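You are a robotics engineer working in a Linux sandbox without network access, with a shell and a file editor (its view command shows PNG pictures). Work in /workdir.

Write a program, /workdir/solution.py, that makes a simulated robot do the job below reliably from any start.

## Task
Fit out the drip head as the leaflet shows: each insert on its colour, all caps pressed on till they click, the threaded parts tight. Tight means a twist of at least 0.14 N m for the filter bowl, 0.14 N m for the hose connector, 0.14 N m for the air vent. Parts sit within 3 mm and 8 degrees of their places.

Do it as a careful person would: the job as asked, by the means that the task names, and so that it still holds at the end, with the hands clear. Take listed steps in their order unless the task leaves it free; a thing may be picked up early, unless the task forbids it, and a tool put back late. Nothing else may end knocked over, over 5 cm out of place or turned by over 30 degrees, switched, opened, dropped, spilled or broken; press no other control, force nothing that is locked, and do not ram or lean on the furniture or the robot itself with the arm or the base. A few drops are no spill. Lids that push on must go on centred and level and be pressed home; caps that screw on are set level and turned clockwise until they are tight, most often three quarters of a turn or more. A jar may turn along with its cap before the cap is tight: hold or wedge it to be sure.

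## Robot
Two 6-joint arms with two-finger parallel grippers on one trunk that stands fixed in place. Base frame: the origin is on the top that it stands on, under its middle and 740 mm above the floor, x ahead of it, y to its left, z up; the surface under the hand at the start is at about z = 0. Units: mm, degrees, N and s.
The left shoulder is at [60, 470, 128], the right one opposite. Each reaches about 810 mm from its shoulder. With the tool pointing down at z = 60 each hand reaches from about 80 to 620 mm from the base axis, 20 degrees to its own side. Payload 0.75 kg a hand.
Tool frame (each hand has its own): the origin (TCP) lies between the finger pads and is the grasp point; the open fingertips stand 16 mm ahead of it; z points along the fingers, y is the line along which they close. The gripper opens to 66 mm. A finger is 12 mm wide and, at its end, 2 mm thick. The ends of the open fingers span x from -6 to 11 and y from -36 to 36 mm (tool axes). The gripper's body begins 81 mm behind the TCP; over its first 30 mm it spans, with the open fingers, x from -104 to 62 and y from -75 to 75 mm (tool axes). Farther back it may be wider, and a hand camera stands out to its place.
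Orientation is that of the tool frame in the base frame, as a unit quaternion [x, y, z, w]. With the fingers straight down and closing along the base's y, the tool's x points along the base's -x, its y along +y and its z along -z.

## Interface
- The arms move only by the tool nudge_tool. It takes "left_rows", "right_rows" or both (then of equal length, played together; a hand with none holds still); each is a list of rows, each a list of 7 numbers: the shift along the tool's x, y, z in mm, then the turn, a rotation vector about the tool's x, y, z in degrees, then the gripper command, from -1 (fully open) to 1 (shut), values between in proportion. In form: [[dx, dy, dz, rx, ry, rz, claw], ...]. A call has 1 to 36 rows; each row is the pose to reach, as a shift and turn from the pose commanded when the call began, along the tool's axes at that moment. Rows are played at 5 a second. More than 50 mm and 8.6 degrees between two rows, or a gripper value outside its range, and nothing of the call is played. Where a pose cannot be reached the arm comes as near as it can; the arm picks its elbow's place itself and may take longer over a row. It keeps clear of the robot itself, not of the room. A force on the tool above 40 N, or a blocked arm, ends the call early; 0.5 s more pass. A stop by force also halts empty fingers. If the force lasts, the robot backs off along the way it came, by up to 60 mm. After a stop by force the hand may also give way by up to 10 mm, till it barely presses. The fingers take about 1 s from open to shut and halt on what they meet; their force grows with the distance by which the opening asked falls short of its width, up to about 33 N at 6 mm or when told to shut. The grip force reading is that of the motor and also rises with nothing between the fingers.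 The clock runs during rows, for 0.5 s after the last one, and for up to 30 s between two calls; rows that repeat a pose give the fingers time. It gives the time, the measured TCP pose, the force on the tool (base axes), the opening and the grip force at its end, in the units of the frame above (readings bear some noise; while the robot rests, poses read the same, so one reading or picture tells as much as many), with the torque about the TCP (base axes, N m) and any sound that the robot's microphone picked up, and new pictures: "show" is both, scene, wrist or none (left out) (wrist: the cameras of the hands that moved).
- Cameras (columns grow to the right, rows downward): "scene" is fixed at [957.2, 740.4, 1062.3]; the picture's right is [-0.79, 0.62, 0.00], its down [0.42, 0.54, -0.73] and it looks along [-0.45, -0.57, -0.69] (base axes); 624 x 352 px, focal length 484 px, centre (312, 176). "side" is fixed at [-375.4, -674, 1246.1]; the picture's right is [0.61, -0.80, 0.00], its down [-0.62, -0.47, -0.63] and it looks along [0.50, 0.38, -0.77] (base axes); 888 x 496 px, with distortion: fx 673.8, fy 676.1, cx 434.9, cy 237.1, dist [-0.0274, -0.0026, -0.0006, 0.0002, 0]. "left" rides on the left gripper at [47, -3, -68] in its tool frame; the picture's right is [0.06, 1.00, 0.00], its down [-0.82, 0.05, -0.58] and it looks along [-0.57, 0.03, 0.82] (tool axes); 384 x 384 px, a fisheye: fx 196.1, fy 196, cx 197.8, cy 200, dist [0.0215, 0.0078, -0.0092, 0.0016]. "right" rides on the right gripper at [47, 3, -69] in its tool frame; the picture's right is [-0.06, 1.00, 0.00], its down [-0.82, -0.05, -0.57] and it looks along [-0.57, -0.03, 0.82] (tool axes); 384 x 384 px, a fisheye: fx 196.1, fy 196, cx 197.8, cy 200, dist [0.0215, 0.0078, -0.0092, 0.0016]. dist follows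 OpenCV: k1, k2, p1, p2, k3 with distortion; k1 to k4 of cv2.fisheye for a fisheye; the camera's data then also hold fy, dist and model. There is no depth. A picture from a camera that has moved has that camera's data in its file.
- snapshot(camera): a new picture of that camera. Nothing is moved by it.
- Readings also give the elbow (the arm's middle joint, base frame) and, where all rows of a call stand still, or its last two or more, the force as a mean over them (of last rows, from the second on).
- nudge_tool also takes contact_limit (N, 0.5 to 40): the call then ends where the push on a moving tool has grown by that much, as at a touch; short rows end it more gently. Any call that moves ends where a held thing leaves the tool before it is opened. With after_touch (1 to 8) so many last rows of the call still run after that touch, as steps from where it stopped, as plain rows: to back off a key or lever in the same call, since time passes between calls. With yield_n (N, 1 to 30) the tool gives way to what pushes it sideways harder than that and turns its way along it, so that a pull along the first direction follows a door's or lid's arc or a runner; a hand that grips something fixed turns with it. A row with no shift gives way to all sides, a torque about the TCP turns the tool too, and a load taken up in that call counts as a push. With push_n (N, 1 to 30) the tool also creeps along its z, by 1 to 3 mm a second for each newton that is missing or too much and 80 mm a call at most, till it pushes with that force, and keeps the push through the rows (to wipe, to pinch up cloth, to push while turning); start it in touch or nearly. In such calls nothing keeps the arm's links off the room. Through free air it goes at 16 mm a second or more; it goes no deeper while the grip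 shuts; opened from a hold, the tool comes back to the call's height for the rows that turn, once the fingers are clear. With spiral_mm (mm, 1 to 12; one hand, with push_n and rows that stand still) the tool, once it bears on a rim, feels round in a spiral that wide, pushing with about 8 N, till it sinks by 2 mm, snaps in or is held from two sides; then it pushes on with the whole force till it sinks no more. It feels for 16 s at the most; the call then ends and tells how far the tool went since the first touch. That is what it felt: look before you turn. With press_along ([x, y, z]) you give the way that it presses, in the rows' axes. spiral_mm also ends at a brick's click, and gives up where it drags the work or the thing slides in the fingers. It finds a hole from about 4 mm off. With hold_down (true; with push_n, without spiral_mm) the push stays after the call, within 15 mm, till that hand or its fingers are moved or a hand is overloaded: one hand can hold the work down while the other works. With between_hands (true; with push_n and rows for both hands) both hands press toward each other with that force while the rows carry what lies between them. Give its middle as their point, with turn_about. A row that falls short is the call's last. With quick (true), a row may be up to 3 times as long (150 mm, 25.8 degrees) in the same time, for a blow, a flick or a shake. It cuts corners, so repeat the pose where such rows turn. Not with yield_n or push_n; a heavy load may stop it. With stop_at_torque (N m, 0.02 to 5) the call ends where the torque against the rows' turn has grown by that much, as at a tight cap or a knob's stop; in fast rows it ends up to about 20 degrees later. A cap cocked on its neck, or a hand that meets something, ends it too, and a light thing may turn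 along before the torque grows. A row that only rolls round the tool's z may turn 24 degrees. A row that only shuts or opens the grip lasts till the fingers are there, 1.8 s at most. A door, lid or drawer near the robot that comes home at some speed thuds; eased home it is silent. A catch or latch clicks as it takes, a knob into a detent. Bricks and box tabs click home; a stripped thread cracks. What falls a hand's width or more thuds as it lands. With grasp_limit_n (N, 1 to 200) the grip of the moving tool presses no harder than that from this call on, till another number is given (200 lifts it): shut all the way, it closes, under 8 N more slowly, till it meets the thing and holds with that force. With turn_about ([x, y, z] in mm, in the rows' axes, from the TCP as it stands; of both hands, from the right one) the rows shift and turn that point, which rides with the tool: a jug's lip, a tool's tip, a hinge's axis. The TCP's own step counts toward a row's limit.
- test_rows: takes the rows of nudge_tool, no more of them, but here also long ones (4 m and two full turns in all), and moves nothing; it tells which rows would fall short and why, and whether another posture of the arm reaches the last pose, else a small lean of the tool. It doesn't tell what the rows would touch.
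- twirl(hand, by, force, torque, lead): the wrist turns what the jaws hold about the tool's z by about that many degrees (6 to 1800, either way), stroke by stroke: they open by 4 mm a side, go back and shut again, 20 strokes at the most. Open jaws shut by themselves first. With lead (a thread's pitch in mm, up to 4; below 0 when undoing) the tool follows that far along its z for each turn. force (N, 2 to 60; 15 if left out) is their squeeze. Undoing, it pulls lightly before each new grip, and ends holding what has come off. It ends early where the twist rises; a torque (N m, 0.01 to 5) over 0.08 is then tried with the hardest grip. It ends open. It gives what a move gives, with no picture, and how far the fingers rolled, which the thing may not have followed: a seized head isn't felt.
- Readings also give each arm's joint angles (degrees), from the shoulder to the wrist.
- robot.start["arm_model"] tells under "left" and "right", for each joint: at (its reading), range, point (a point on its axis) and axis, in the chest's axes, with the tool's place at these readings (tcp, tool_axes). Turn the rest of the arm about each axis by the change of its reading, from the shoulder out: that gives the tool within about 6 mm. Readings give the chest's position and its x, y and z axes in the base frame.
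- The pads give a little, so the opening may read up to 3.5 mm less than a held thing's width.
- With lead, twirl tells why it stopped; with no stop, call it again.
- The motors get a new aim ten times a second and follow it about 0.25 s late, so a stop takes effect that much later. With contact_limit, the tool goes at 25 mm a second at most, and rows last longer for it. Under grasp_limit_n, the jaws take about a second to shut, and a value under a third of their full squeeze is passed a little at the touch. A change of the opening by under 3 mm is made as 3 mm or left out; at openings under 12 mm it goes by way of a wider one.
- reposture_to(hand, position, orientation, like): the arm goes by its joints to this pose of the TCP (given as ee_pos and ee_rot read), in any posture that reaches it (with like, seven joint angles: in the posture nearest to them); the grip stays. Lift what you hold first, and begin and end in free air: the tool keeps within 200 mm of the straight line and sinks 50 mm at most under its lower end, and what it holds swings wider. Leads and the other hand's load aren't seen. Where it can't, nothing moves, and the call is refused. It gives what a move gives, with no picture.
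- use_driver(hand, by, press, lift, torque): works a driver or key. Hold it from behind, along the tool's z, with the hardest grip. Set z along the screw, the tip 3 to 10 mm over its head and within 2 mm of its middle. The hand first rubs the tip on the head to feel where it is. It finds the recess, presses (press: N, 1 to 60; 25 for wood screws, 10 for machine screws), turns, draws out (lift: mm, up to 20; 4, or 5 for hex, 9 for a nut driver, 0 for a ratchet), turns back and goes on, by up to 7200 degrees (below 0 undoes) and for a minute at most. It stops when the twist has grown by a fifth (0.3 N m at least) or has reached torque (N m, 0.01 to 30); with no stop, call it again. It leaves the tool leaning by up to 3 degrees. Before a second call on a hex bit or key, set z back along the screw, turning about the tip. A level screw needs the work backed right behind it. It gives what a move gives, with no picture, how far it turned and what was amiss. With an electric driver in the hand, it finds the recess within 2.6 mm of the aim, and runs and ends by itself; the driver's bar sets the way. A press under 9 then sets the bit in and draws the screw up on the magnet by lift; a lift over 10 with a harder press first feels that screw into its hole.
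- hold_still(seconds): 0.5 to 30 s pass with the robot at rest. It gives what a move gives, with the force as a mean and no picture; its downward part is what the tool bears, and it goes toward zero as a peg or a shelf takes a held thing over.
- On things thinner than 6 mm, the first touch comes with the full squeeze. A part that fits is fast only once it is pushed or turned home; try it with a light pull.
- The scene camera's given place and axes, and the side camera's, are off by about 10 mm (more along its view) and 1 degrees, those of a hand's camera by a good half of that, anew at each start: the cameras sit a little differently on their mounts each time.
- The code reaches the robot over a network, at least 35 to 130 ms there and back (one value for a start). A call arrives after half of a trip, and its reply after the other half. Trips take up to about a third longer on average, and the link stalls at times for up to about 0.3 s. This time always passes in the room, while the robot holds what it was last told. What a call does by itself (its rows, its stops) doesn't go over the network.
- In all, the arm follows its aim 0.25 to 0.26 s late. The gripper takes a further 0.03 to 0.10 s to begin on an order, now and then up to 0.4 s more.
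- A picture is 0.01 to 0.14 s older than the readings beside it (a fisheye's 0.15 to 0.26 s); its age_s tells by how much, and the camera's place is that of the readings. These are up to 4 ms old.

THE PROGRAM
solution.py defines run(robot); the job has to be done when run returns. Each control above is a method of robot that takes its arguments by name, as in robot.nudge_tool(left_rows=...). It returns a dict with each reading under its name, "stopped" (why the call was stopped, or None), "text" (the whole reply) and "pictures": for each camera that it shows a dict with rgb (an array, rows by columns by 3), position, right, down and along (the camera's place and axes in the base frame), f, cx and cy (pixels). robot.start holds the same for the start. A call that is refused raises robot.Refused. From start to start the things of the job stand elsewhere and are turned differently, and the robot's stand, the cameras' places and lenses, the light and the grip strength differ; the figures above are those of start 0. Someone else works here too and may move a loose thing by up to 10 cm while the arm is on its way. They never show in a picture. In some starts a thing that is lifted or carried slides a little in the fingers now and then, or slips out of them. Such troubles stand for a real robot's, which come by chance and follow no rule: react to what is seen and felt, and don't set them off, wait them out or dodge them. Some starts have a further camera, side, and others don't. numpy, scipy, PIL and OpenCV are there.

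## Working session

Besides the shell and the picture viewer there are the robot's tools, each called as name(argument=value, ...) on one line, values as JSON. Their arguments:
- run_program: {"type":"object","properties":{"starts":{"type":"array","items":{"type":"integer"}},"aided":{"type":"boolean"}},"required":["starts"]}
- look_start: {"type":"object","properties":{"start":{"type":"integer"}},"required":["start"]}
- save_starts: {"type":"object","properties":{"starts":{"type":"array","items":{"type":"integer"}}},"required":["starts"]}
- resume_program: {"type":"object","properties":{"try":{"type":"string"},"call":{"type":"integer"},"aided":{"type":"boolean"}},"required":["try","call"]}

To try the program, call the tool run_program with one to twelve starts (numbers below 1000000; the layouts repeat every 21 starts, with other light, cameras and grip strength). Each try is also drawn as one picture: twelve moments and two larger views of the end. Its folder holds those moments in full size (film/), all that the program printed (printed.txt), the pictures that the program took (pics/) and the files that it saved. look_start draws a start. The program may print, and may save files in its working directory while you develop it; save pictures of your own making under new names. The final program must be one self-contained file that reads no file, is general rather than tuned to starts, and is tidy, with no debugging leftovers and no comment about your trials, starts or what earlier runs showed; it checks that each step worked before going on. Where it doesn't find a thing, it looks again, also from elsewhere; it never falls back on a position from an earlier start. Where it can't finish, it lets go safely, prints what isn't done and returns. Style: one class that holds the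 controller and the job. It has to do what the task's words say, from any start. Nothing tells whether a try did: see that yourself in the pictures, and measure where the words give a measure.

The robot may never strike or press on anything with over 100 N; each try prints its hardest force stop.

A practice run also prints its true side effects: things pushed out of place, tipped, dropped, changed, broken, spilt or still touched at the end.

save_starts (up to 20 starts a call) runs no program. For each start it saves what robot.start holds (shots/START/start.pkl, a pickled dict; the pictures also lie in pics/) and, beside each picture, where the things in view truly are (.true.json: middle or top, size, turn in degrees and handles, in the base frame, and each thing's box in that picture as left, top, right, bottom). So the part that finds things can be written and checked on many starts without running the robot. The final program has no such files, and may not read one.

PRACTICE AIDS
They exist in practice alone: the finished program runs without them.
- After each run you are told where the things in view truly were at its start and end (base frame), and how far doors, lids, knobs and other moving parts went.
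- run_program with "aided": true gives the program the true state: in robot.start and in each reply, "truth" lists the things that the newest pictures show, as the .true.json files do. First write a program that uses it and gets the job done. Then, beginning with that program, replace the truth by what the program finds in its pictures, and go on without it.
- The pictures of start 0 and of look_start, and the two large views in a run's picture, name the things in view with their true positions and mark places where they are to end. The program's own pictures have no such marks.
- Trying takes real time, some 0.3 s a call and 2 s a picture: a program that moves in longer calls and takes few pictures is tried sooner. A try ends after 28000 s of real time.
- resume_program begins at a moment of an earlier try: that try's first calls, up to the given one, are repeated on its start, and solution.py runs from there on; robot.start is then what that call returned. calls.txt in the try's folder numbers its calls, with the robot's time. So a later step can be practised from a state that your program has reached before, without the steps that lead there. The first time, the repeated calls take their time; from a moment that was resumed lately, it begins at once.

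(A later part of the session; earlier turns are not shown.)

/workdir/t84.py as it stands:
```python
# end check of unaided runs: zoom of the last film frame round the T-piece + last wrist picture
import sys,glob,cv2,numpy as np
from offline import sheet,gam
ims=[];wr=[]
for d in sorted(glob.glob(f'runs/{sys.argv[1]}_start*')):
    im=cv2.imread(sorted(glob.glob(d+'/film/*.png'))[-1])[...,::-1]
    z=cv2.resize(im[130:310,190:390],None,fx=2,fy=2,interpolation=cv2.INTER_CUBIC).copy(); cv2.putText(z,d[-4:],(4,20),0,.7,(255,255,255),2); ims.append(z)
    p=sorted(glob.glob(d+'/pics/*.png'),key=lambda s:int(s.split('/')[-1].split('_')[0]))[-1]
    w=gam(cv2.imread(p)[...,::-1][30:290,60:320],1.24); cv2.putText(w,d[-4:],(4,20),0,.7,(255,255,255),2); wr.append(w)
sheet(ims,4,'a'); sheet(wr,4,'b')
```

run_program(starts=[1024,1025,1026,1027,1028,1029,1030,1031,1032,1033,1034,1035])

```text
start 1024: the program ran to its end; ended at 758 s after 381 calls; force stops 0; side effects: none; picture: runs/032_start1024/film.png
truly, at the start (base frame, mm): red flow insert middle [471.0, -305.0, 17.0], turned -77.0 degrees; blue flow insert middle [279.0, -491.0, 17.0], turned -117.0 degrees; yellow flow insert middle [363.0, -233.0, 17.0], turned 115.0 degrees; yellow flow insert middle [436.0, -423.0, 17.0], turned -55.0 degrees; red flow insert middle [148.0, -118.0, 17.0], turned -41.0 degrees; blue flow insert middle [298.0, -305.0, 17.0], turned -85.0 degrees; filter screen middle [92.0, -111.0, 28.0], turned -47.0 degrees; clear outlet cap middle [219.0, -567.0, 21.0], turned -81.0 degrees; clear outlet cap middle [421.0, -145.0, 21.0], turned -59.0 degrees; blanking cap middle [289.0, -377.0, 8.0], turned 111.0 degrees; clear outlet cap middle [527.0, -369.0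, 21.0], turned 12.0 degrees; clear outlet cap middle [412.0, -15.0, 21.0], turned 40.0 degrees; clear outlet cap middle [71.0, -187.0, 21.0], turned 177.0 degrees; clear outlet cap middle [413.0, -280.0, 21.0], turned 109.0 degrees; blanking cap middle [397.0, -534.0, 8.0], turned -158.0 degrees; filter bowl middle [201.0, 170.0, 33.0], turned -107.0 degrees
truly, at the end (base frame, mm): red flow insert middle [252.0, -95.0, 55.0], turned -36.0 degrees; blue flow insert middle [252.0, -145.0, 55.0], turned -57.0 degrees; yellow flow insert middle [252.0, -45.0, 55.0], turned 175.0 degrees; yellow flow insert middle [308.0, -195.0, 55.0], turned -14.0 degrees; red flow insert middle [308.0, -45.0, 55.0], turned -60.0 degrees; blue flow insert middle [308.0, -95.0, 55.0], turned -64.0 degrees; filter screen middle [280.0, 22.0, 66.0], turned -65.0 degrees; clear outlet cap middle [308.0, -195.0, 67.0], turned -59.0 degrees; clear outlet cap middle [252.0, -95.0, 67.0], turned -38.0 degrees; blanking cap middle [308.0, -145.0, 54.0], turned 142.0 degrees; clear outlet cap middle [252.0, -145.0, 67.0], turned 83.0 degrees; clear outlet cap middle [308.0, -45.0, 67.0], turned 50.0 degrees; clear outlet cap middle [308.0, -95.0, 67.0], turned 148.0 degrees; clear outlet cap middle [252.0, -45.0, 67.0], turned 149.0 degrees; blanking cap middle [252.0, -195.0, 54.0], turned -84.0 degrees; filter bowl middle [280.0, 23.0, 71.0], turned 61.0 degrees

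start 1025: the program ran to its end; ended at 816 s after 404 calls; force stops 0; side effects: none; picture: runs/032_start1025/film.png
truly, at the start (base frame, mm): red flow insert middle [180.0, -326.0, 17.0], turned 6.0 degrees; blue flow insert middle [489.0, -354.0, 17.0], turned 92.0 degrees; yellow flow insert middle [328.0, -406.0, 17.0], turned 27.0 degrees; yellow flow insert middle [408.0, -341.0, 17.0], turned 121.0 degrees; red flow insert middle [444.0, -340.0, 17.0], turned 46.0 degrees; blue flow insert middle [460.0, -393.0, 17.0], turned 70.0 degrees; filter screen middle [197.0, 259.0, 28.0], turned 76.0 degrees; clear outlet cap middle [109.0, -202.0, 21.0], turned -178.0 degrees; clear outlet cap middle [449.0, -153.0, 21.0], turned -178.0 degrees; blanking cap middle [387.0, -531.0, 8.0], turned 117.0 degrees; clear outlet cap middle [501.0, -186.0, 21.0], turned 80.0 degrees; clear outlet cap middle [133.0, -132.0, 21.0], turned 12.0 degrees; clear outlet cap middle [63.0, -277.0, 21.0], turned -161.0 degrees; clear outlet cap middle [360.0, -353.0, 21.0], turned -21.0 degrees; blanking cap middle [483.0, -285.0, 8.0], turned 113.0 degrees; filter bowl middle [350.0, 181.0, 33.0], turned -176.0 degrees
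truly, at the end (base frame, mm): red flow insert middle [358.0, -95.0, 55.0], turned 6.0 degrees; blue flow insert middle [302.0, -195.0, 55.0], turned 132.0 degrees; yellow flow insert middle [358.0, -245.0, 55.0], turned 56.0 degrees; yellow flow insert middle [302.0, -95.0, 55.0], turned 161.0 degrees; red flow insert middle [302.0, -144.0, 55.0], turned 76.0 degrees; blue flow insert middle [358.0, -145.0, 55.0], turned 110.0 degrees; filter screen middle [330.0, -27.0, 66.0], turned -154.0 degrees; clear outlet cap middle [358.0, -245.0, 67.0], turned 142.0 degrees; clear outlet cap middle [302.0, -145.0, 67.0], turned -168.0 degrees; blanking cap middle [358.0, -195.0, 54.0], turned 178.0 degrees; clear outlet cap middle [302.0, -195.0, 67.0], turned 100.0 degrees; clear outlet cap middle [358.0, -95.0, 67.0], turned -18.0 degrees; clear outlet cap middle [358.0, -145.0, 67.0], turned 158.0 degrees; clear outlet cap middle [302.0, -95.0, 67.0], turned 18.0 degrees; blanking cap middle [302.0, -245.0, 54.0], turned 143.0 degrees; filter bowl middle [330.0, -27.0, 71.0], turned -65.0 degrees

start 1026: the program ran to its end; ended at 801 s after 410 calls; force stops 0; side effects: none; picture: runs/032_start1026/film.png
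truly, at the start (base frame, mm): red flow insert middle [590.0, -170.0, 17.0], turned 160.0 degrees; blue flow insert middle [456.0, -461.0, 17.0], turned -73.0 degrees; yellow flow insert middle [65.0, -262.0, 17.0], turned -135.0 degrees; yellow flow insert middle [393.0, -371.0, 17.0], turned -95.0 degrees; red flow insert middle [379.0, -314.0, 17.0], turned -52.0 degrees; blue flow insert middle [463.0, -244.0, 17.0], turned -64.0 degrees; filter screen middle [215.0, 23.0, 28.0], turned 152.0 degrees; clear outlet cap middle [314.0, -518.0, 21.0], turned -89.0 degrees; clear outlet cap middle [427.0, -333.0, 21.0], turned -86.0 degrees; blanking cap middle [487.0, -316.0, 8.0], turned 162.0 degrees; clear outlet cap middle [379.0, -415.0, 21.0], turned 154.0 degrees; clear outlet cap middle [182.0, -487.0, 21.0], turned -73.0 degrees; clear outlet cap middle [112.0, -56.0, 21.0], turned 30.0 degrees; clear outlet cap middle [379.0, -200.0, 21.0], turned 86.0 degrees; blanking cap middle [168.0, -387.0, 8.0], turned -84.0 degrees; filter bowl middle [209.0, 306.0, 33.0], turned -162.0 degrees
truly, at the end (base frame, mm): red flow insert middle [358.0, 5.0, 55.0], turned -173.0 degrees; blue flow insert middle [358.0, -45.0, 55.0], turned -23.0 degrees; yellow flow insert middle [358.0, -145.0, 55.0], turned -162.0 degrees; yellow flow insert middle [302.0, 5.0, 55.0], turned -55.0 degrees; red flow insert middle [303.0, -45.0, 55.0], turned -13.0 degrees; blue flow insert middle [302.0, -95.0, 55.0], turned -34.0 degrees; filter screen middle [330.0, 73.0, 66.0], turned 162.0 degrees; clear outlet cap middle [358.0, -145.0, 67.0], turned -86.0 degrees; clear outlet cap middle [302.0, -45.0, 67.0], turned -46.0 degrees; blanking cap middle [302.0, -145.0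, 54.0], turned -169.0 degrees; clear outlet cap middle [302.0, 5.0, 67.0], turned -156.0 degrees; clear outlet cap middle [358.0, -45.0, 67.0], turned -104.0 degrees; clear outlet cap middle [358.0, 5.0, 67.0], turned 11.0 degrees; clear outlet cap middle [302.0, -95.0, 67.0], turned 67.0 degrees; blanking cap middle [358.0, -95.0, 54.0], turned 55.0 degrees; filter bowl middle [330.0, 73.0, 71.0], turned -7.0 degrees

start 1027: the program ran to its end; ended at 800 s after 386 calls; force stops 0; side effects: none; picture: runs/032_start1027/film.png
truly, at the start (base frame, mm): red flow insert middle [353.0, -403.0, 17.0], turned 10.0 degrees; blue flow insert middle [257.0, -270.0, 27.0], turned -94.0 degrees; yellow flow insert middle [292.0, -427.0, 17.0], turned -44.0 degrees; yellow flow insert middle [472.0, -394.0, 17.0], turned 145.0 degrees; red flow insert middle [308.0, -470.0, 17.0], turned -13.0 degrees; blue flow insert middle [492.0, -253.0, 17.0], turned -17.0 degrees; filter screen middle [162.0, 197.0, 28.0], turned -89.0 degrees; clear outlet cap middle [346.0, -233.0, 21.0], turned -117.0 degrees; clear outlet cap middle [487.0, 27.0, 21.0], turned 156.0 degrees; blanking cap middle [549.0, -375.0, 8.0], turned 160.0 degrees; clear outlet cap middle [147.0, -222.0, 21.0], turned -46.0 degrees; clear outlet cap middle [356.0, -336.0, 21.0], turned -26.0 degrees; clear outlet cap middle [94.0, -104.0, 21.0], turned -2.0 degrees; clear outlet cap middle [429.0, -426.0, 21.0], turned 97.0 degrees; blanking cap middle [498.0, -324.0, 8.0], turned 110.0 degrees; filter bowl middle [59.0, 171.0, 33.0], turned -101.0 degrees
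truly, at the end (base frame, mm): red flow insert middle [302.0, -45.0, 55.0], turned 61.0 degrees; blue flow insert middle [358.0, -45.0, 55.0], turned -83.0 degrees; yellow flow insert middle [358.0, -145.0, 55.0], turned -3.0 degrees; yellow flow insert middle [302.0, 5.0, 55.0], turned -164.0 degrees; red flow insert middle [358.0, 5.0, 55.0], turned -92.0 degrees; blue flow insert middle [302.0, -95.0, 55.0], turned 14.0 degrees; filter screen middle [330.0, 73.0, 66.0], turned -77.0 degrees; clear outlet cap middle [302.0, 5.0, 67.0], turned -96.0 degrees; clear outlet cap middle [358.0, 5.0, 67.0], turned 146.0 degrees; blanking cap middle [302.0, -145.0, 54.0], turned -159.0 degrees; clear outlet cap middle [358.0, -145.0, 67.0], turned -64.0 degrees; clear outlet cap middle [302.0, -45.0, 67.0], turned 15.0 degrees; clear outlet cap middle [358.0, -45.0, 67.0], turned -30.0 degrees; clear outlet cap middle [302.0, -95.0, 67.0], turned 148.0 degrees; blanking cap middle [358.0, -95.0, 54.0], turned 141.0 degrees; filter bowl middle [330.0, 73.0, 71.0], turned 95.0 degrees

start 1028: the program ran to its end; ended at 866 s after 418 calls; force stops 0; side effects: none; picture: runs/032_start1028/film.png
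truly, at the start (base frame, mm): red flow insert middle [383.0, -211.0, 6.0], turned -18.0 degrees; blue flow insert middle [141.0, -127.0, 17.0], turned 105.0 degrees; yellow flow insert middle [336.0, -232.0, 17.0], turned 51.0 degrees; yellow flow insert middle [207.0, -129.0, 17.0], turned 28.0 degrees; red flow insert middle [210.0, -201.0, 17.0], turned 3.0 degrees; blue flow insert middle [219.0, -461.0, 17.0], turned -174.0 degrees; filter screen middle [172.0, 52.0, 28.0], turned -5.0 degrees; clear outlet cap middle [436.0, -355.0, 21.0], turned -7.0 degrees; clear outlet cap middle [413.0, -252.0, 21.0], turned 157.0 degrees; blanking cap middle [446.0, -200.0, 8.0], turned -118.0 degrees; clear outlet cap middle [322.0, -543.0, 21.0], turned 63.0 degrees; clear outlet cap middle [421.0, 46.0, 21.0], turned -5.0 degrees; clear outlet cap middle [100.0, -246.0, 21.0], turned 70.0 degrees; clear outlet cap middle [222.0, -520.0, 21.0], turned -79.0 degrees; blanking cap middle [347.0, -345.0, 8.0], turned 150.0 degrees; filter bowl middle [37.0, 190.0, 33.0], turned -24.0 degrees
truly, at the end (base frame, mm): red flow insert middle [358.0, 5.0, 55.0], turned -53.0 degrees; blue flow insert middle [358.0, -45.0, 55.0], turned 74.0 degrees; yellow flow insert middle [302.0, 6.0, 55.0], turned -29.0 degrees; yellow flow insert middle [358.0, -145.0, 55.0], turned 18.0 degrees; red flow insert middle [302.0, -45.0, 55.0], turned 3.0 degrees; blue flow insert middle [302.0, -95.0, 55.0], turned -114.0 degrees; filter screen middle [330.0, 74.0, 66.0], turned 15.0 degrees; clear outlet cap middle [302.0, -45.0, 67.0], turned 34.0 degrees; clear outlet cap middle [302.0, -95.0, 67.0], turned -173.0 degrees; blanking cap middle [302.0, -145.0, 54.0], turned -98.0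 degrees; clear outlet cap middle [358.0, 5.0, 67.0], turned -98.0 degrees; clear outlet cap middle [358.0, -45.0, 67.0], turned -66.0 degrees; clear outlet cap middle [358.0, -145.0, 67.0], turned 35.0 degrees; clear outlet cap middle [302.0, 5.0, 67.0], turned 53.0 degrees; blanking cap middle [358.0, -95.0, 54.0], turned 180.0 degrees; filter bowl middle [330.0, 73.0, 71.0], turned 176.0 degrees

start 1029: the program ran to its end; ended at 760 s after 394 calls; force stops 0; side effects: none; picture: runs/032_start1029/film.png
truly, at the start (base frame, mm): red flow insert middle [263.0, -17.0, 29.0], turned 163.0 degrees; blue flow insert middle [281.0, -430.0, 17.0], turned 118.0 degrees; yellow flow insert middle [127.0, -188.0, 17.0], turned -77.0 degrees; yellow flow insert middle [510.0, -130.0, 17.0], turned -77.0 degrees; red flow insert middle [428.0, -194.0, 17.0], turned 125.0 degrees; blue flow insert middle [459.0, -372.0, 17.0], turned -34.0 degrees; filter screen middle [234.0, 387.0, 28.0], turned 16.0 degrees; clear outlet cap middle [338.0, -340.0, 21.0], turned 124.0 degrees; clear outlet cap middle [119.0, -85.0, 21.0], turned 93.0 degrees; blanking cap middle [446.0, -297.0, 8.0], turned 53.0 degrees; clear outlet cap middle [546.0, -270.0, 21.0], turned -8.0 degrees; clear outlet cap middle [443.0, 3.0, 21.0], turned 8.0 degrees; clear outlet cap middle [569.0, -452.0, 21.0], turned 18.0 degrees; clear outlet cap middle [382.0, -236.0, 21.0], turned 175.0 degrees; blanking cap middle [475.0, -191.0, 8.0], turned 80.0 degrees; filter bowl middle [487.0, 173.0, 33.0], turned -133.0 degrees
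truly, at the end (base frame, mm): red flow insert middle [358.0, 5.0, 55.0], turned -138.0 degrees; blue flow insert middle [358.0, -45.0, 55.0], turned 167.0 degrees; yellow flow insert middle [302.0, 6.0, 55.0], turned -97.0 degrees; yellow flow insert middle [358.0, -144.0, 55.0], turned -67.0 degrees; red flow insert middle [303.0, -45.0, 55.0], turned 144.0 degrees; blue flow insert middle [302.0, -95.0, 55.0], turned 16.0 degrees; filter screen middle [330.0, 74.0, 66.0], turned 35.0 degrees; clear outlet cap middle [358.0, -45.0, 67.0], turned 164.0 degrees; clear outlet cap middle [358.0, 5.0, 67.0], turned 73.0 degrees; blanking cap middle [358.0, -95.0, 54.0], turned 82.0 degrees; clear outlet cap middle [302.0, -45.0, 67.0], turned 31.0 degrees; clear outlet cap middle [302.0, -95.0, 67.0], turned 18.0 degrees; clear outlet cap middle [302.0, 5.0, 67.0], turned 78.0 degrees; clear outlet cap middle [358.0, -145.0, 67.0], turned -175.0 degrees; blanking cap middle [302.0, -145.0, 54.0], turned 99.0 degrees; filter bowl middle [330.0, 73.0, 71.0], turned 1.0 degrees

start 1030: the program ran to its end; ended at 783 s after 392 calls; force stops 0; side effects: none; picture: runs/032_start1030/film.png
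truly, at the start (base frame, mm): red flow insert middle [136.0, -90.0, 17.0], turned 170.0 degrees; blue flow insert middle [384.0, -219.0, 17.0], turned -105.0 degrees; yellow flow insert middle [266.0, -438.0, 17.0], turned 170.0 degrees; yellow flow insert middle [228.0, 34.0, 17.0], turned -12.0 degrees; red flow insert middle [440.0, -334.0, 17.0], turned -50.0 degrees; blue flow insert middle [370.0, -348.0, 17.0], turned 24.0 degrees; filter screen middle [136.0, 44.0, 28.0], turned 157.0 degrees; clear outlet cap middle [212.0, -137.0, 21.0], turned 1.0 degrees; clear outlet cap middle [338.0, -278.0, 21.0], turned 29.0 degrees; blanking cap middle [492.0, -46.0, 8.0], turned 87.0 degrees; clear outlet cap middle [498.0, -394.0, 21.0], turned 180.0 degrees; clear outlet cap middle [482.0, 70.0, 21.0], turned 119.0 degrees; clear outlet cap middle [146.0, -137.0, 21.0], turned 178.0 degrees; clear outlet cap middle [386.0, -440.0, 21.0], turned -144.0 degrees; blanking cap middle [417.0, -270.0, 8.0], turned 115.0 degrees; filter bowl middle [431.0, 158.0, 33.0], turned -21.0 degrees
truly, at the end (base frame, mm): red flow insert middle [358.0, 6.0, 55.0], turned 150.0 degrees; blue flow insert middle [302.0, -95.0, 55.0], turned -86.0 degrees; yellow flow insert middle [302.0, 5.0, 55.0], turned -141.0 degrees; yellow flow insert middle [358.0, -145.0, 55.0], turned -31.0 degrees; red flow insert middle [303.0, -45.0, 55.0], turned -11.0 degrees; blue flow insert middle [358.0, -45.0, 55.0], turned 63.0 degrees; filter screen middle [330.0, 73.0, 66.0], turned -174.0 degrees; clear outlet cap middle [358.0, -145.0, 67.0], turned -20.0 degrees; clear outlet cap middle [302.0, 5.0, 67.0], turned 58.0 degrees; blanking cap middle [358.0, -95.0, 54.0], turned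 96.0 degrees; clear outlet cap middle [302.0, -95.0, 67.0], turned -131.0 degrees; clear outlet cap middle [358.0, 5.0, 67.0], turned 99.0 degrees; clear outlet cap middle [358.0, -45.0, 67.0], turned 158.0 degrees; clear outlet cap middle [302.0, -45.0, 67.0], turned -85.0 degrees; blanking cap middle [302.0, -145.0, 54.0], turned 134.0 degrees; filter bowl middle [330.0, 73.0, 71.0], turned 128.0 degrees

start 1031: the program ran to its end; ended at 757 s after 387 calls; force stops 0; side effects: none; picture: runs/032_start1031/film.png
truly, at the start (base frame, mm): red flow insert middle [248.0, -259.0, 17.0], turned 127.0 degrees; blue flow insert middle [452.0, -368.0, 17.0], turned 86.0 degrees; yellow flow insert middle [355.0, -583.0, 17.0], turned 82.0 degrees; yellow flow insert middle [191.0, -492.0, 17.0], turned -160.0 degrees; red flow insert middle [482.0, -405.0, 17.0], turned 175.0 degrees; blue flow insert middle [400.0, -268.0, 17.0], turned 75.0 degrees; filter screen middle [351.0, 240.0, 28.0], turned -86.0 degrees; clear outlet cap middle [453.0, -34.0, 21.0], turned 77.0 degrees; clear outlet cap middle [462.0, -173.0, 21.0], turned 73.0 degrees; blanking cap middle [465.0, -483.0, 8.0], turned 137.0 degrees; clear outlet cap middle [472.0, -97.0, 21.0], turned -160.0 degrees; clear outlet cap middle [297.0, -530.0, 21.0], turned 28.0 degrees; clear outlet cap middle [211.0, 19.0, 21.0], turned -137.0 degrees; clear outlet cap middle [150.0, -367.0, 21.0], turned 102.0 degrees; blanking cap middle [61.0, -279.0, 8.0], turned 106.0 degrees; filter bowl middle [138.0, -50.0, 33.0], turned -85.0 degrees
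truly, at the end (base frame, mm): red flow insert middle [358.0, -45.0, 55.0], turned 128.0 degrees; blue flow insert middle [302.0, -145.0, 55.0], turned 127.0 degrees; yellow flow insert middle [358.0, -195.0, 55.0], turned 52.0 degrees; yellow flow insert middle [302.0, -45.0, 55.0], turned -139.0 degrees; red flow insert middle [302.0, -95.0, 55.0], turned -134.0 degrees; blue flow insert middle [358.0, -95.0, 55.0], turned 95.0 degrees; filter screen middle [330.0, 23.0, 66.0], turned -105.0 degrees; clear outlet cap middle [358.0, -45.0, 67.0], turned 78.0 degrees; clear outlet cap middle [302.0, -145.0, 67.0], turned 84.0 degrees; blanking cap middle [302.0, -195.0, 54.0], turned -173.0 degrees; clear outlet cap middle [358.0, -95.0, 67.0], turned -149.0 degrees; clear outlet cap middle [302.0, -95.0, 67.0], turned 100.0 degrees; clear outlet cap middle [358.0, -195.0, 67.0], turned -166.0 degrees; clear outlet cap middle [302.0, -45.0, 67.0], turned -177.0 degrees; blanking cap middle [358.0, -145.0, 54.0], turned 76.0 degrees; filter bowl middle [330.0, 23.0, 71.0], turned 101.0 degrees

start 1032: the program ran to its end; ended at 858 s after 445 calls; force stops 0; side effects: none; picture: runs/032_start1032/film.png
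truly, at the start (base frame, mm): red flow insert middle [62.0, -317.0, 17.0], turned -89.0 degrees; blue flow insert middle [449.0, -392.0, 17.0], turned 0.0 degrees; yellow flow insert middle [492.0, -152.0, 17.0], turned -132.0 degrees; yellow flow insert middle [333.0, -332.0, 17.0], turned -23.0 degrees; red flow insert middle [472.0, -463.0, 17.0], turned -15.0 degrees; blue flow insert middle [97.0, -130.0, 17.0], turned 11.0 degrees; filter screen middle [119.0, 89.0, 28.0], turned -148.0 degrees; clear outlet cap middle [477.0, -256.0, 21.0], turned -29.0 degrees; clear outlet cap middle [171.0, -380.0, 21.0], turned -13.0 degrees; blanking cap middle [397.0, -280.0, 8.0], turned 160.0 degrees; clear outlet cap middle [482.0, -323.0, 21.0], turned -41.0 degrees; clear outlet cap middle [473.0, -34.0, 21.0], turned -2.0 degrees; clear outlet cap middle [141.0, -67.0, 21.0], turned -141.0 degrees; clear outlet cap middle [526.0, -483.0, 21.0], turned -86.0 degrees; blanking cap middle [231.0, -516.0, 8.0], turned -13.0 degrees; filter bowl middle [219.0, 272.0, 33.0], turned 11.0 degrees
truly, at the end (base frame, mm): red flow insert middle [358.0, 5.0, 55.0], turned -10.0 degrees; blue flow insert middle [302.0, -95.0, 55.0], turned 49.0 degrees; yellow flow insert middle [302.0, 4.0, 55.0], turned -113.0 degrees; yellow flow insert middle [358.0, -145.0, 55.0], turned -4.0 degrees; red flow insert middle [302.0, -45.0, 55.0], turned 43.0 degrees; blue flow insert middle [358.0, -45.0, 55.0], turned -10.0 degrees; filter screen middle [330.0, 73.0, 66.0], turned -119.0 degrees; clear outlet cap middle [302.0, -95.0, 67.0], turned 0.0 degrees; clear outlet cap middle [358.0, -145.0, 67.0], turned -63.0 degrees; blanking cap middle [358.0, -95.0, 54.0], turned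 -160.0 degrees; clear outlet cap middle [302.0, 5.0, 67.0], turned -2.0 degrees; clear outlet cap middle [358.0, 5.0, 67.0], turned 8.0 degrees; clear outlet cap middle [358.0, -45.0, 67.0], turned -162.0 degrees; clear outlet cap middle [302.0, -45.0, 67.0], turned -27.0 degrees; blanking cap middle [302.0, -145.0, 54.0], turned 46.0 degrees; filter bowl middle [330.0, 73.0, 71.0], turned 170.0 degrees

start 1033: the program ran to its end; ended at 801 s after 392 calls; force stops 0; side effects: none; picture: runs/032_start1033/film.png
truly, at the start (base frame, mm): red flow insert middle [506.0, -345.0, 17.0], turned -18.0 degrees; blue flow insert middle [285.0, -527.0, 17.0], turned -116.0 degrees; yellow flow insert middle [378.0, -376.0, 17.0], turned 81.0 degrees; yellow flow insert middle [414.0, -300.0, 17.0], turned 110.0 degrees; red flow insert middle [139.0, -342.0, 17.0], turned -15.0 degrees; blue flow insert middle [456.0, -262.0, 17.0], turned 7.0 degrees; filter screen middle [170.0, 87.0, 28.0], turned 152.0 degrees; clear outlet cap middle [20.0, -228.0, 21.0], turned 68.0 degrees; clear outlet cap middle [84.0, -132.0, 21.0], turned -4.0 degrees; blanking cap middle [419.0, -389.0, 8.0], turned -162.0 degrees; clear outlet cap middle [467.0, -51.0, 21.0], turned 27.0 degrees; clear outlet cap middle [356.0, -295.0, 21.0], turned 112.0 degrees; clear outlet cap middle [468.0, -547.0, 21.0], turned 38.0 degrees; clear outlet cap middle [477.0, -143.0, 21.0], turned 171.0 degrees; blanking cap middle [417.0, -483.0, 8.0], turned 27.0 degrees; filter bowl middle [497.0, 203.0, 33.0], turned -117.0 degrees
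truly, at the end (base frame, mm): red flow insert middle [302.0, -95.0, 55.0], turned 21.0 degrees; blue flow insert middle [358.0, -95.0, 55.0], turned -55.0 degrees; yellow flow insert middle [358.0, -195.0, 55.0], turned 100.0 degrees; yellow flow insert middle [302.0, -45.0, 55.0], turned 140.0 degrees; red flow insert middle [358.0, -45.0, 55.0], turned -105.0 degrees; blue flow insert middle [302.0, -145.0, 55.0], turned 28.0 degrees; filter screen middle [330.0, 23.0, 66.0], turned 163.0 degrees; clear outlet cap middle [358.0, -195.0, 67.0], turned 8.0 degrees; clear outlet cap middle [302.0, -45.0, 67.0], turned -35.0 degrees; blanking cap middle [302.0, -195.0, 54.0], turned -122.0 degrees; clear outlet cap middle [358.0, -95.0, 67.0], turned 27.0 degrees; clear outlet cap middle [302.0, -95.0, 67.0], turned 142.0 degrees; clear outlet cap middle [358.0, -45.0, 67.0], turned 95.0 degrees; clear outlet cap middle [302.0, -145.0, 67.0], turned -179.0 degrees; blanking cap middle [358.0, -145.0, 54.0], turned 76.0 degrees; filter bowl middle [330.0, 23.0, 71.0], turned 18.0 degrees

start 1034: the program ran to its end; ended at 814 s after 403 calls; force stops 0; side effects: none; picture: runs/032_start1034/film.png
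truly, at the start (base frame, mm): red flow insert middle [358.0, -207.0, 17.0], turned 172.0 degrees; blue flow insert middle [65.0, -230.0, 17.0], turned 34.0 degrees; yellow flow insert middle [401.0, -291.0, 17.0], turned -102.0 degrees; yellow flow insert middle [401.0, -417.0, 17.0], turned -98.0 degrees; red flow insert middle [432.0, -385.0, 17.0], turned -44.0 degrees; blue flow insert middle [209.0, -50.0, 17.0], turned -122.0 degrees; filter screen middle [203.0, 64.0, 28.0], turned 60.0 degrees; clear outlet cap middle [106.0, -55.0, 21.0], turned 82.0 degrees; clear outlet cap middle [103.0, -130.0, 21.0], turned -138.0 degrees; blanking cap middle [508.0, -529.0, 8.0], turned -56.0 degrees; clear outlet cap middle [372.0, -349.0, 21.0], turned 93.0 degrees; clear outlet cap middle [455.0, -130.0, 21.0], turned -176.0 degrees; clear outlet cap middle [531.0, -333.0, 21.0], turned 157.0 degrees; clear outlet cap middle [379.0, -251.0, 21.0], turned 88.0 degrees; blanking cap middle [488.0, -191.0, 8.0], turned 96.0 degrees; filter bowl middle [402.0, 272.0, 33.0], turned -95.0 degrees
truly, at the end (base frame, mm): red flow insert middle [358.0, 5.0, 55.0], turned -169.0 degrees; blue flow insert middle [302.0, -95.0, 55.0], turned 3.0 degrees; yellow flow insert middle [302.0, 5.0, 55.0], turned -22.0 degrees; yellow flow insert middle [359.0, -145.0, 55.0], turned -51.0 degrees; red flow insert middle [302.0, -45.0, 55.0], turned 6.0 degrees; blue flow insert middle [358.0, -45.0, 55.0], turned -133.0 degrees; filter screen middle [329.0, 73.0, 66.0], turned 71.0 degrees; clear outlet cap middle [358.0, -45.0, 67.0], turned 62.0 degrees; clear outlet cap middle [358.0, 5.0, 67.0], turned -160.0 degrees; blanking cap middle [358.0, -95.0, 54.0], turned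 -56.0 degrees; clear outlet cap middle [358.0, -145.0, 67.0], turned 123.0 degrees; clear outlet cap middle [302.0, -95.0, 67.0], turned -157.0 degrees; clear outlet cap middle [302.0, -45.0, 67.0], turned -163.0 degrees; clear outlet cap middle [302.0, 5.0, 67.0], turned 118.0 degrees; blanking cap middle [302.0, -145.0, 54.0], turned 95.0 degrees; filter bowl middle [330.0, 73.0, 71.0], turned 40.0 degrees

start 1035: the program ran to its end; ended at 797 s after 403 calls; force stops 0; side effects: none; picture: runs/032_start1035/film.png
truly, at the start (base frame, mm): red flow insert middle [204.0, -15.0, 17.0], turned -1.0 degrees; blue flow insert middle [167.0, -107.0, 17.0], turned -128.0 degrees; yellow flow insert middle [164.0, -382.0, 6.0], turned -54.0 degrees; yellow flow insert middle [460.0, -178.0, 17.0], turned 173.0 degrees; red flow insert middle [507.0, -362.0, 17.0], turned -166.0 degrees; blue flow insert middle [229.0, -61.0, 17.0], turned -105.0 degrees; filter screen middle [466.0, 218.0, 28.0], turned 70.0 degrees; clear outlet cap middle [469.0, -141.0, 21.0], turned 81.0 degrees; clear outlet cap middle [466.0, 98.0, 21.0], turned 111.0 degrees; blanking cap middle [244.0, -505.0, 8.0], turned -90.0 degrees; clear outlet cap middle [504.0, -409.0, 21.0], turned 24.0 degrees; clear outlet cap middle [515.0, -290.0, 21.0], turned 75.0 degrees; clear outlet cap middle [200.0, 99.0, 21.0], turned -128.0 degrees; clear outlet cap middle [453.0, -379.0, 21.0], turned -13.0 degrees; blanking cap middle [212.0, -136.0, 8.0], turned -90.0 degrees; filter bowl middle [283.0, 427.0, 33.0], turned 137.0 degrees
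truly, at the end (base frame, mm): red flow insert middle [358.0, 5.0, 55.0], turned -11.0 degrees; blue flow insert middle [358.0, -45.0, 55.0], turned -137.0 degrees; yellow flow insert middle [358.0, -145.0, 55.0], turned 35.0 degrees; yellow flow insert middle [302.0, 5.0, 55.0], turned 173.0 degrees; red flow insert middle [302.0, -45.0, 55.0], turned -115.0 degrees; blue flow insert middle [302.0, -95.0, 55.0], turned -114.0 degrees; filter screen middle [330.0, 73.0, 66.0], turned 41.0 degrees; clear outlet cap middle [302.0, -95.0, 67.0], turned 102.0 degrees; clear outlet cap middle [358.0, 5.0, 67.0], turned 91.0 degrees; blanking cap middle [302.0, -145.0, 54.0], turned -50.0 degrees; clear outlet cap middle [302.0, 5.0, 67.0], turned 74.0 degrees; clear outlet cap middle [302.0, -45.0, 67.0], turned 114.0 degrees; clear outlet cap middle [358.0, -45.0, 67.0], turned -148.0 degrees; clear outlet cap middle [358.0, -145.0, 67.0], turned 27.0 degrees; blanking cap middle [358.0, -95.0, 54.0], turned -110.0 degrees; filter bowl middle [330.0, 73.0, 71.0], turned -108.0 degrees
```

```bash
cd /workdir && md5sum solution.py runs/032_start1035/solution.py && wc -c runs/032_start*/printed.txt && python3 t84.py 032 && grep -n "open(\|truth\|pickle\|print(" solution.py
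```

```text
909eabc1c8632af12193caf19a7c3068  solution.py
909eabc1c8632af12193caf19a7c3068  runs/032_start1035/solution.py
0 runs/032_start1024/printed.txt
0 runs/032_start1025/printed.txt
0 runs/032_start1026/printed.txt
0 runs/032_start1027/printed.txt
0 runs/032_start1028/printed.txt
0 runs/032_start1029/printed.txt
0 runs/032_start1030/printed.txt
0 runs/032_start1031/printed.txt
0 runs/032_start1032/printed.txt
0 runs/032_start1033/printed.txt
0 runs/032_start1034/printed.txt
0 runs/032_start1035/printed.txt
0 total
1649:            print(f"Stopped: {setback}.")
1650:            print("Not fitted:", ", ".join(kind for kind, _ in STEPS[len(self.fitted):]))
```

View /workdir/tmp/a.png

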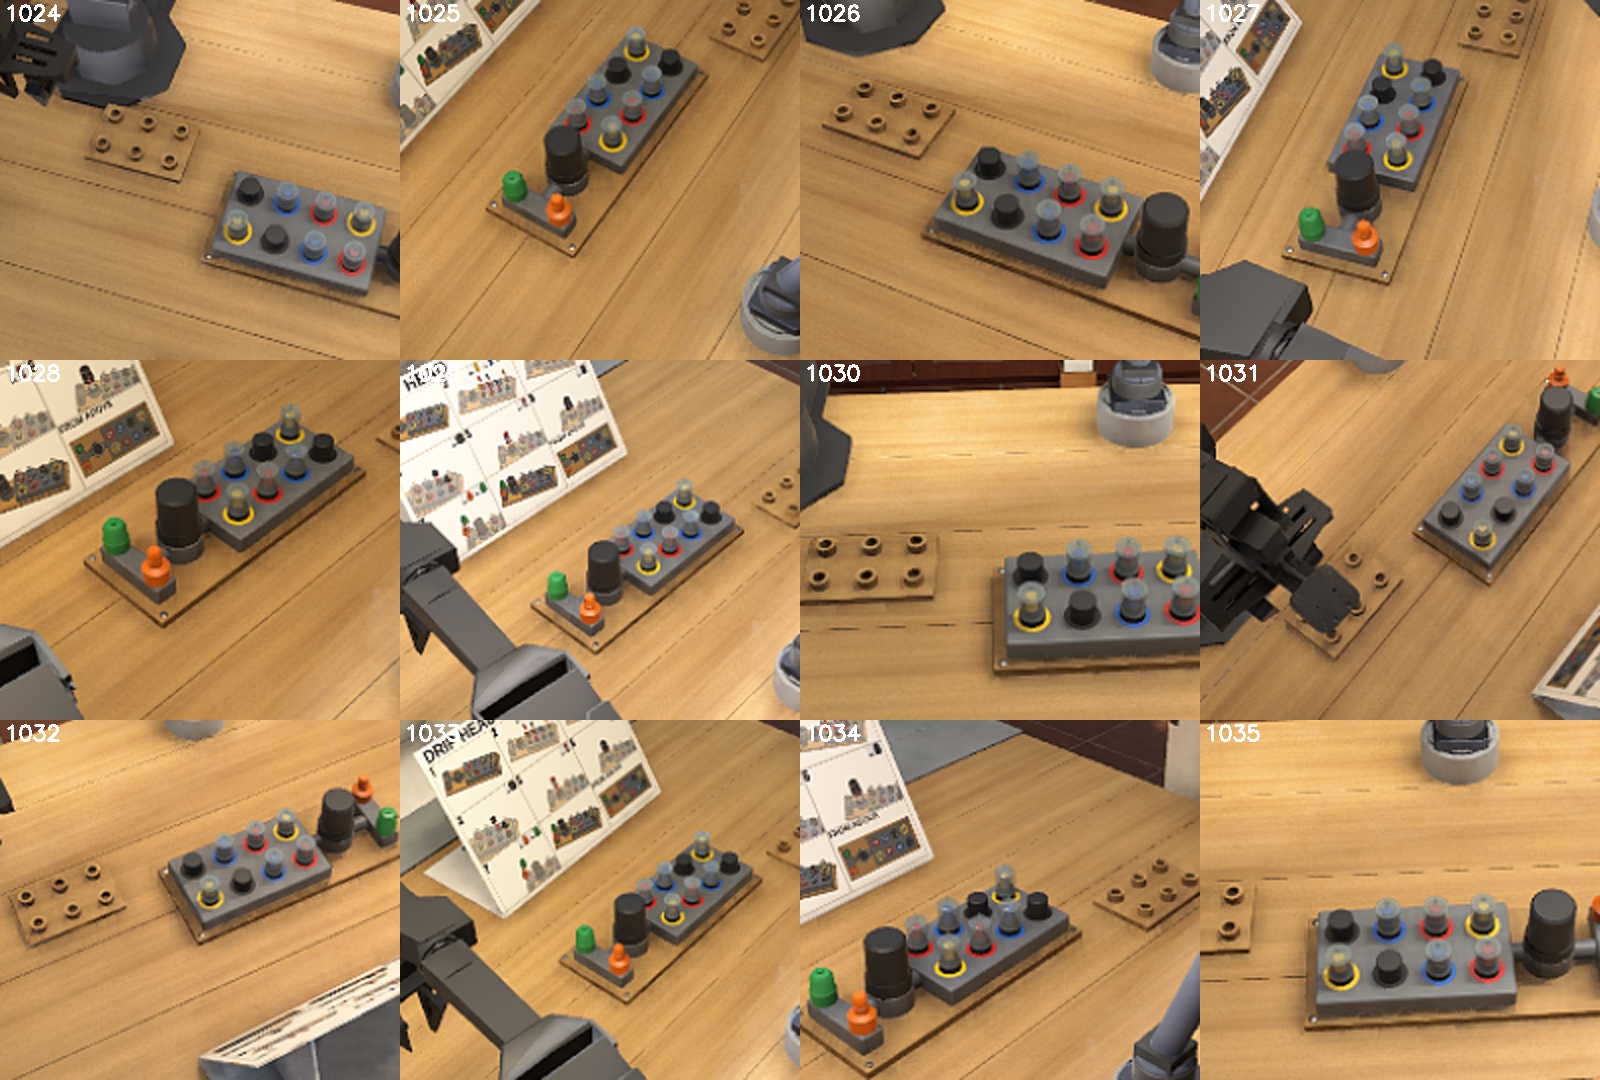

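View /workdir/tmp/b.png

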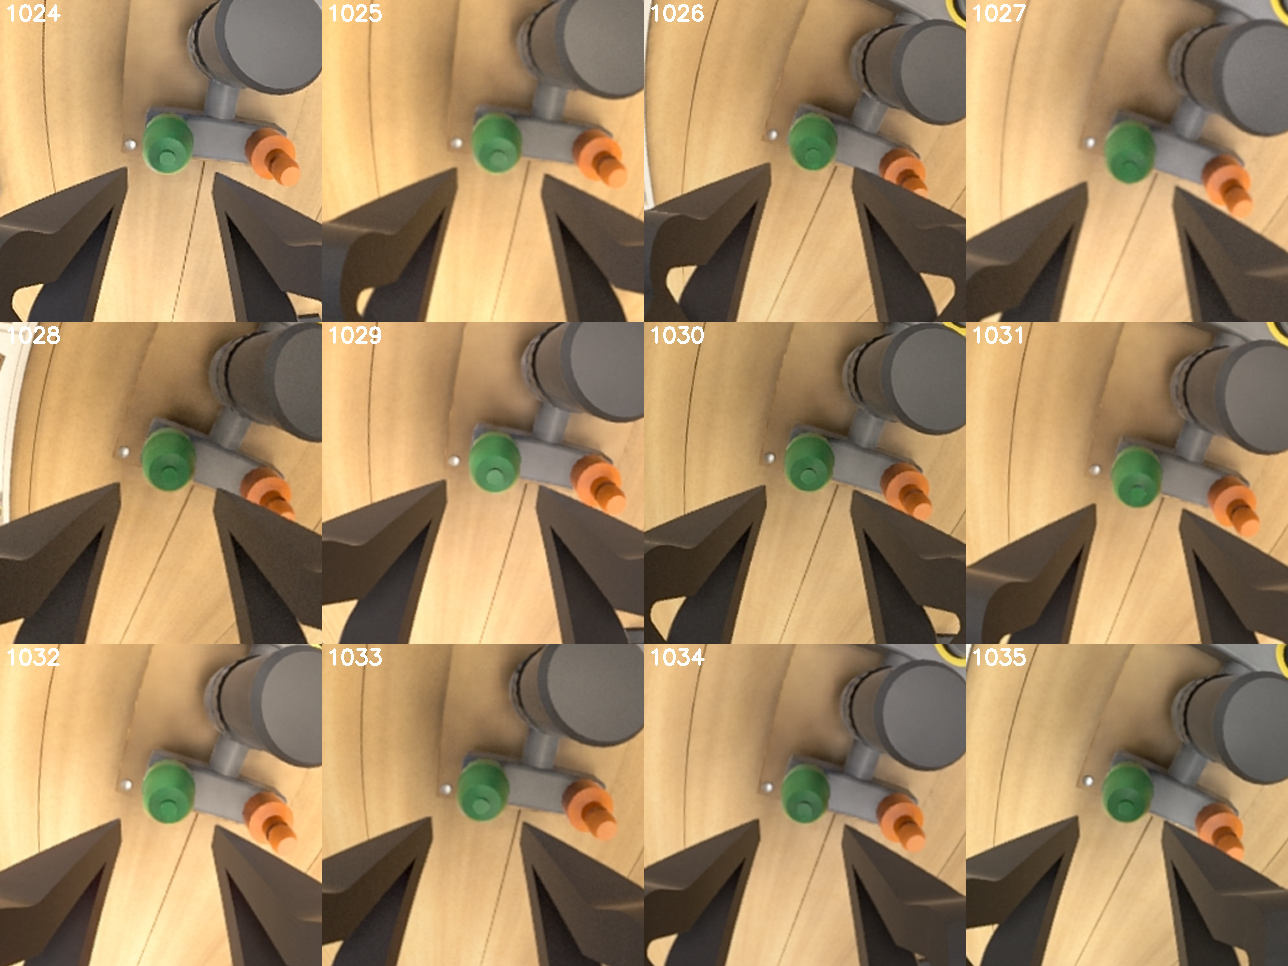

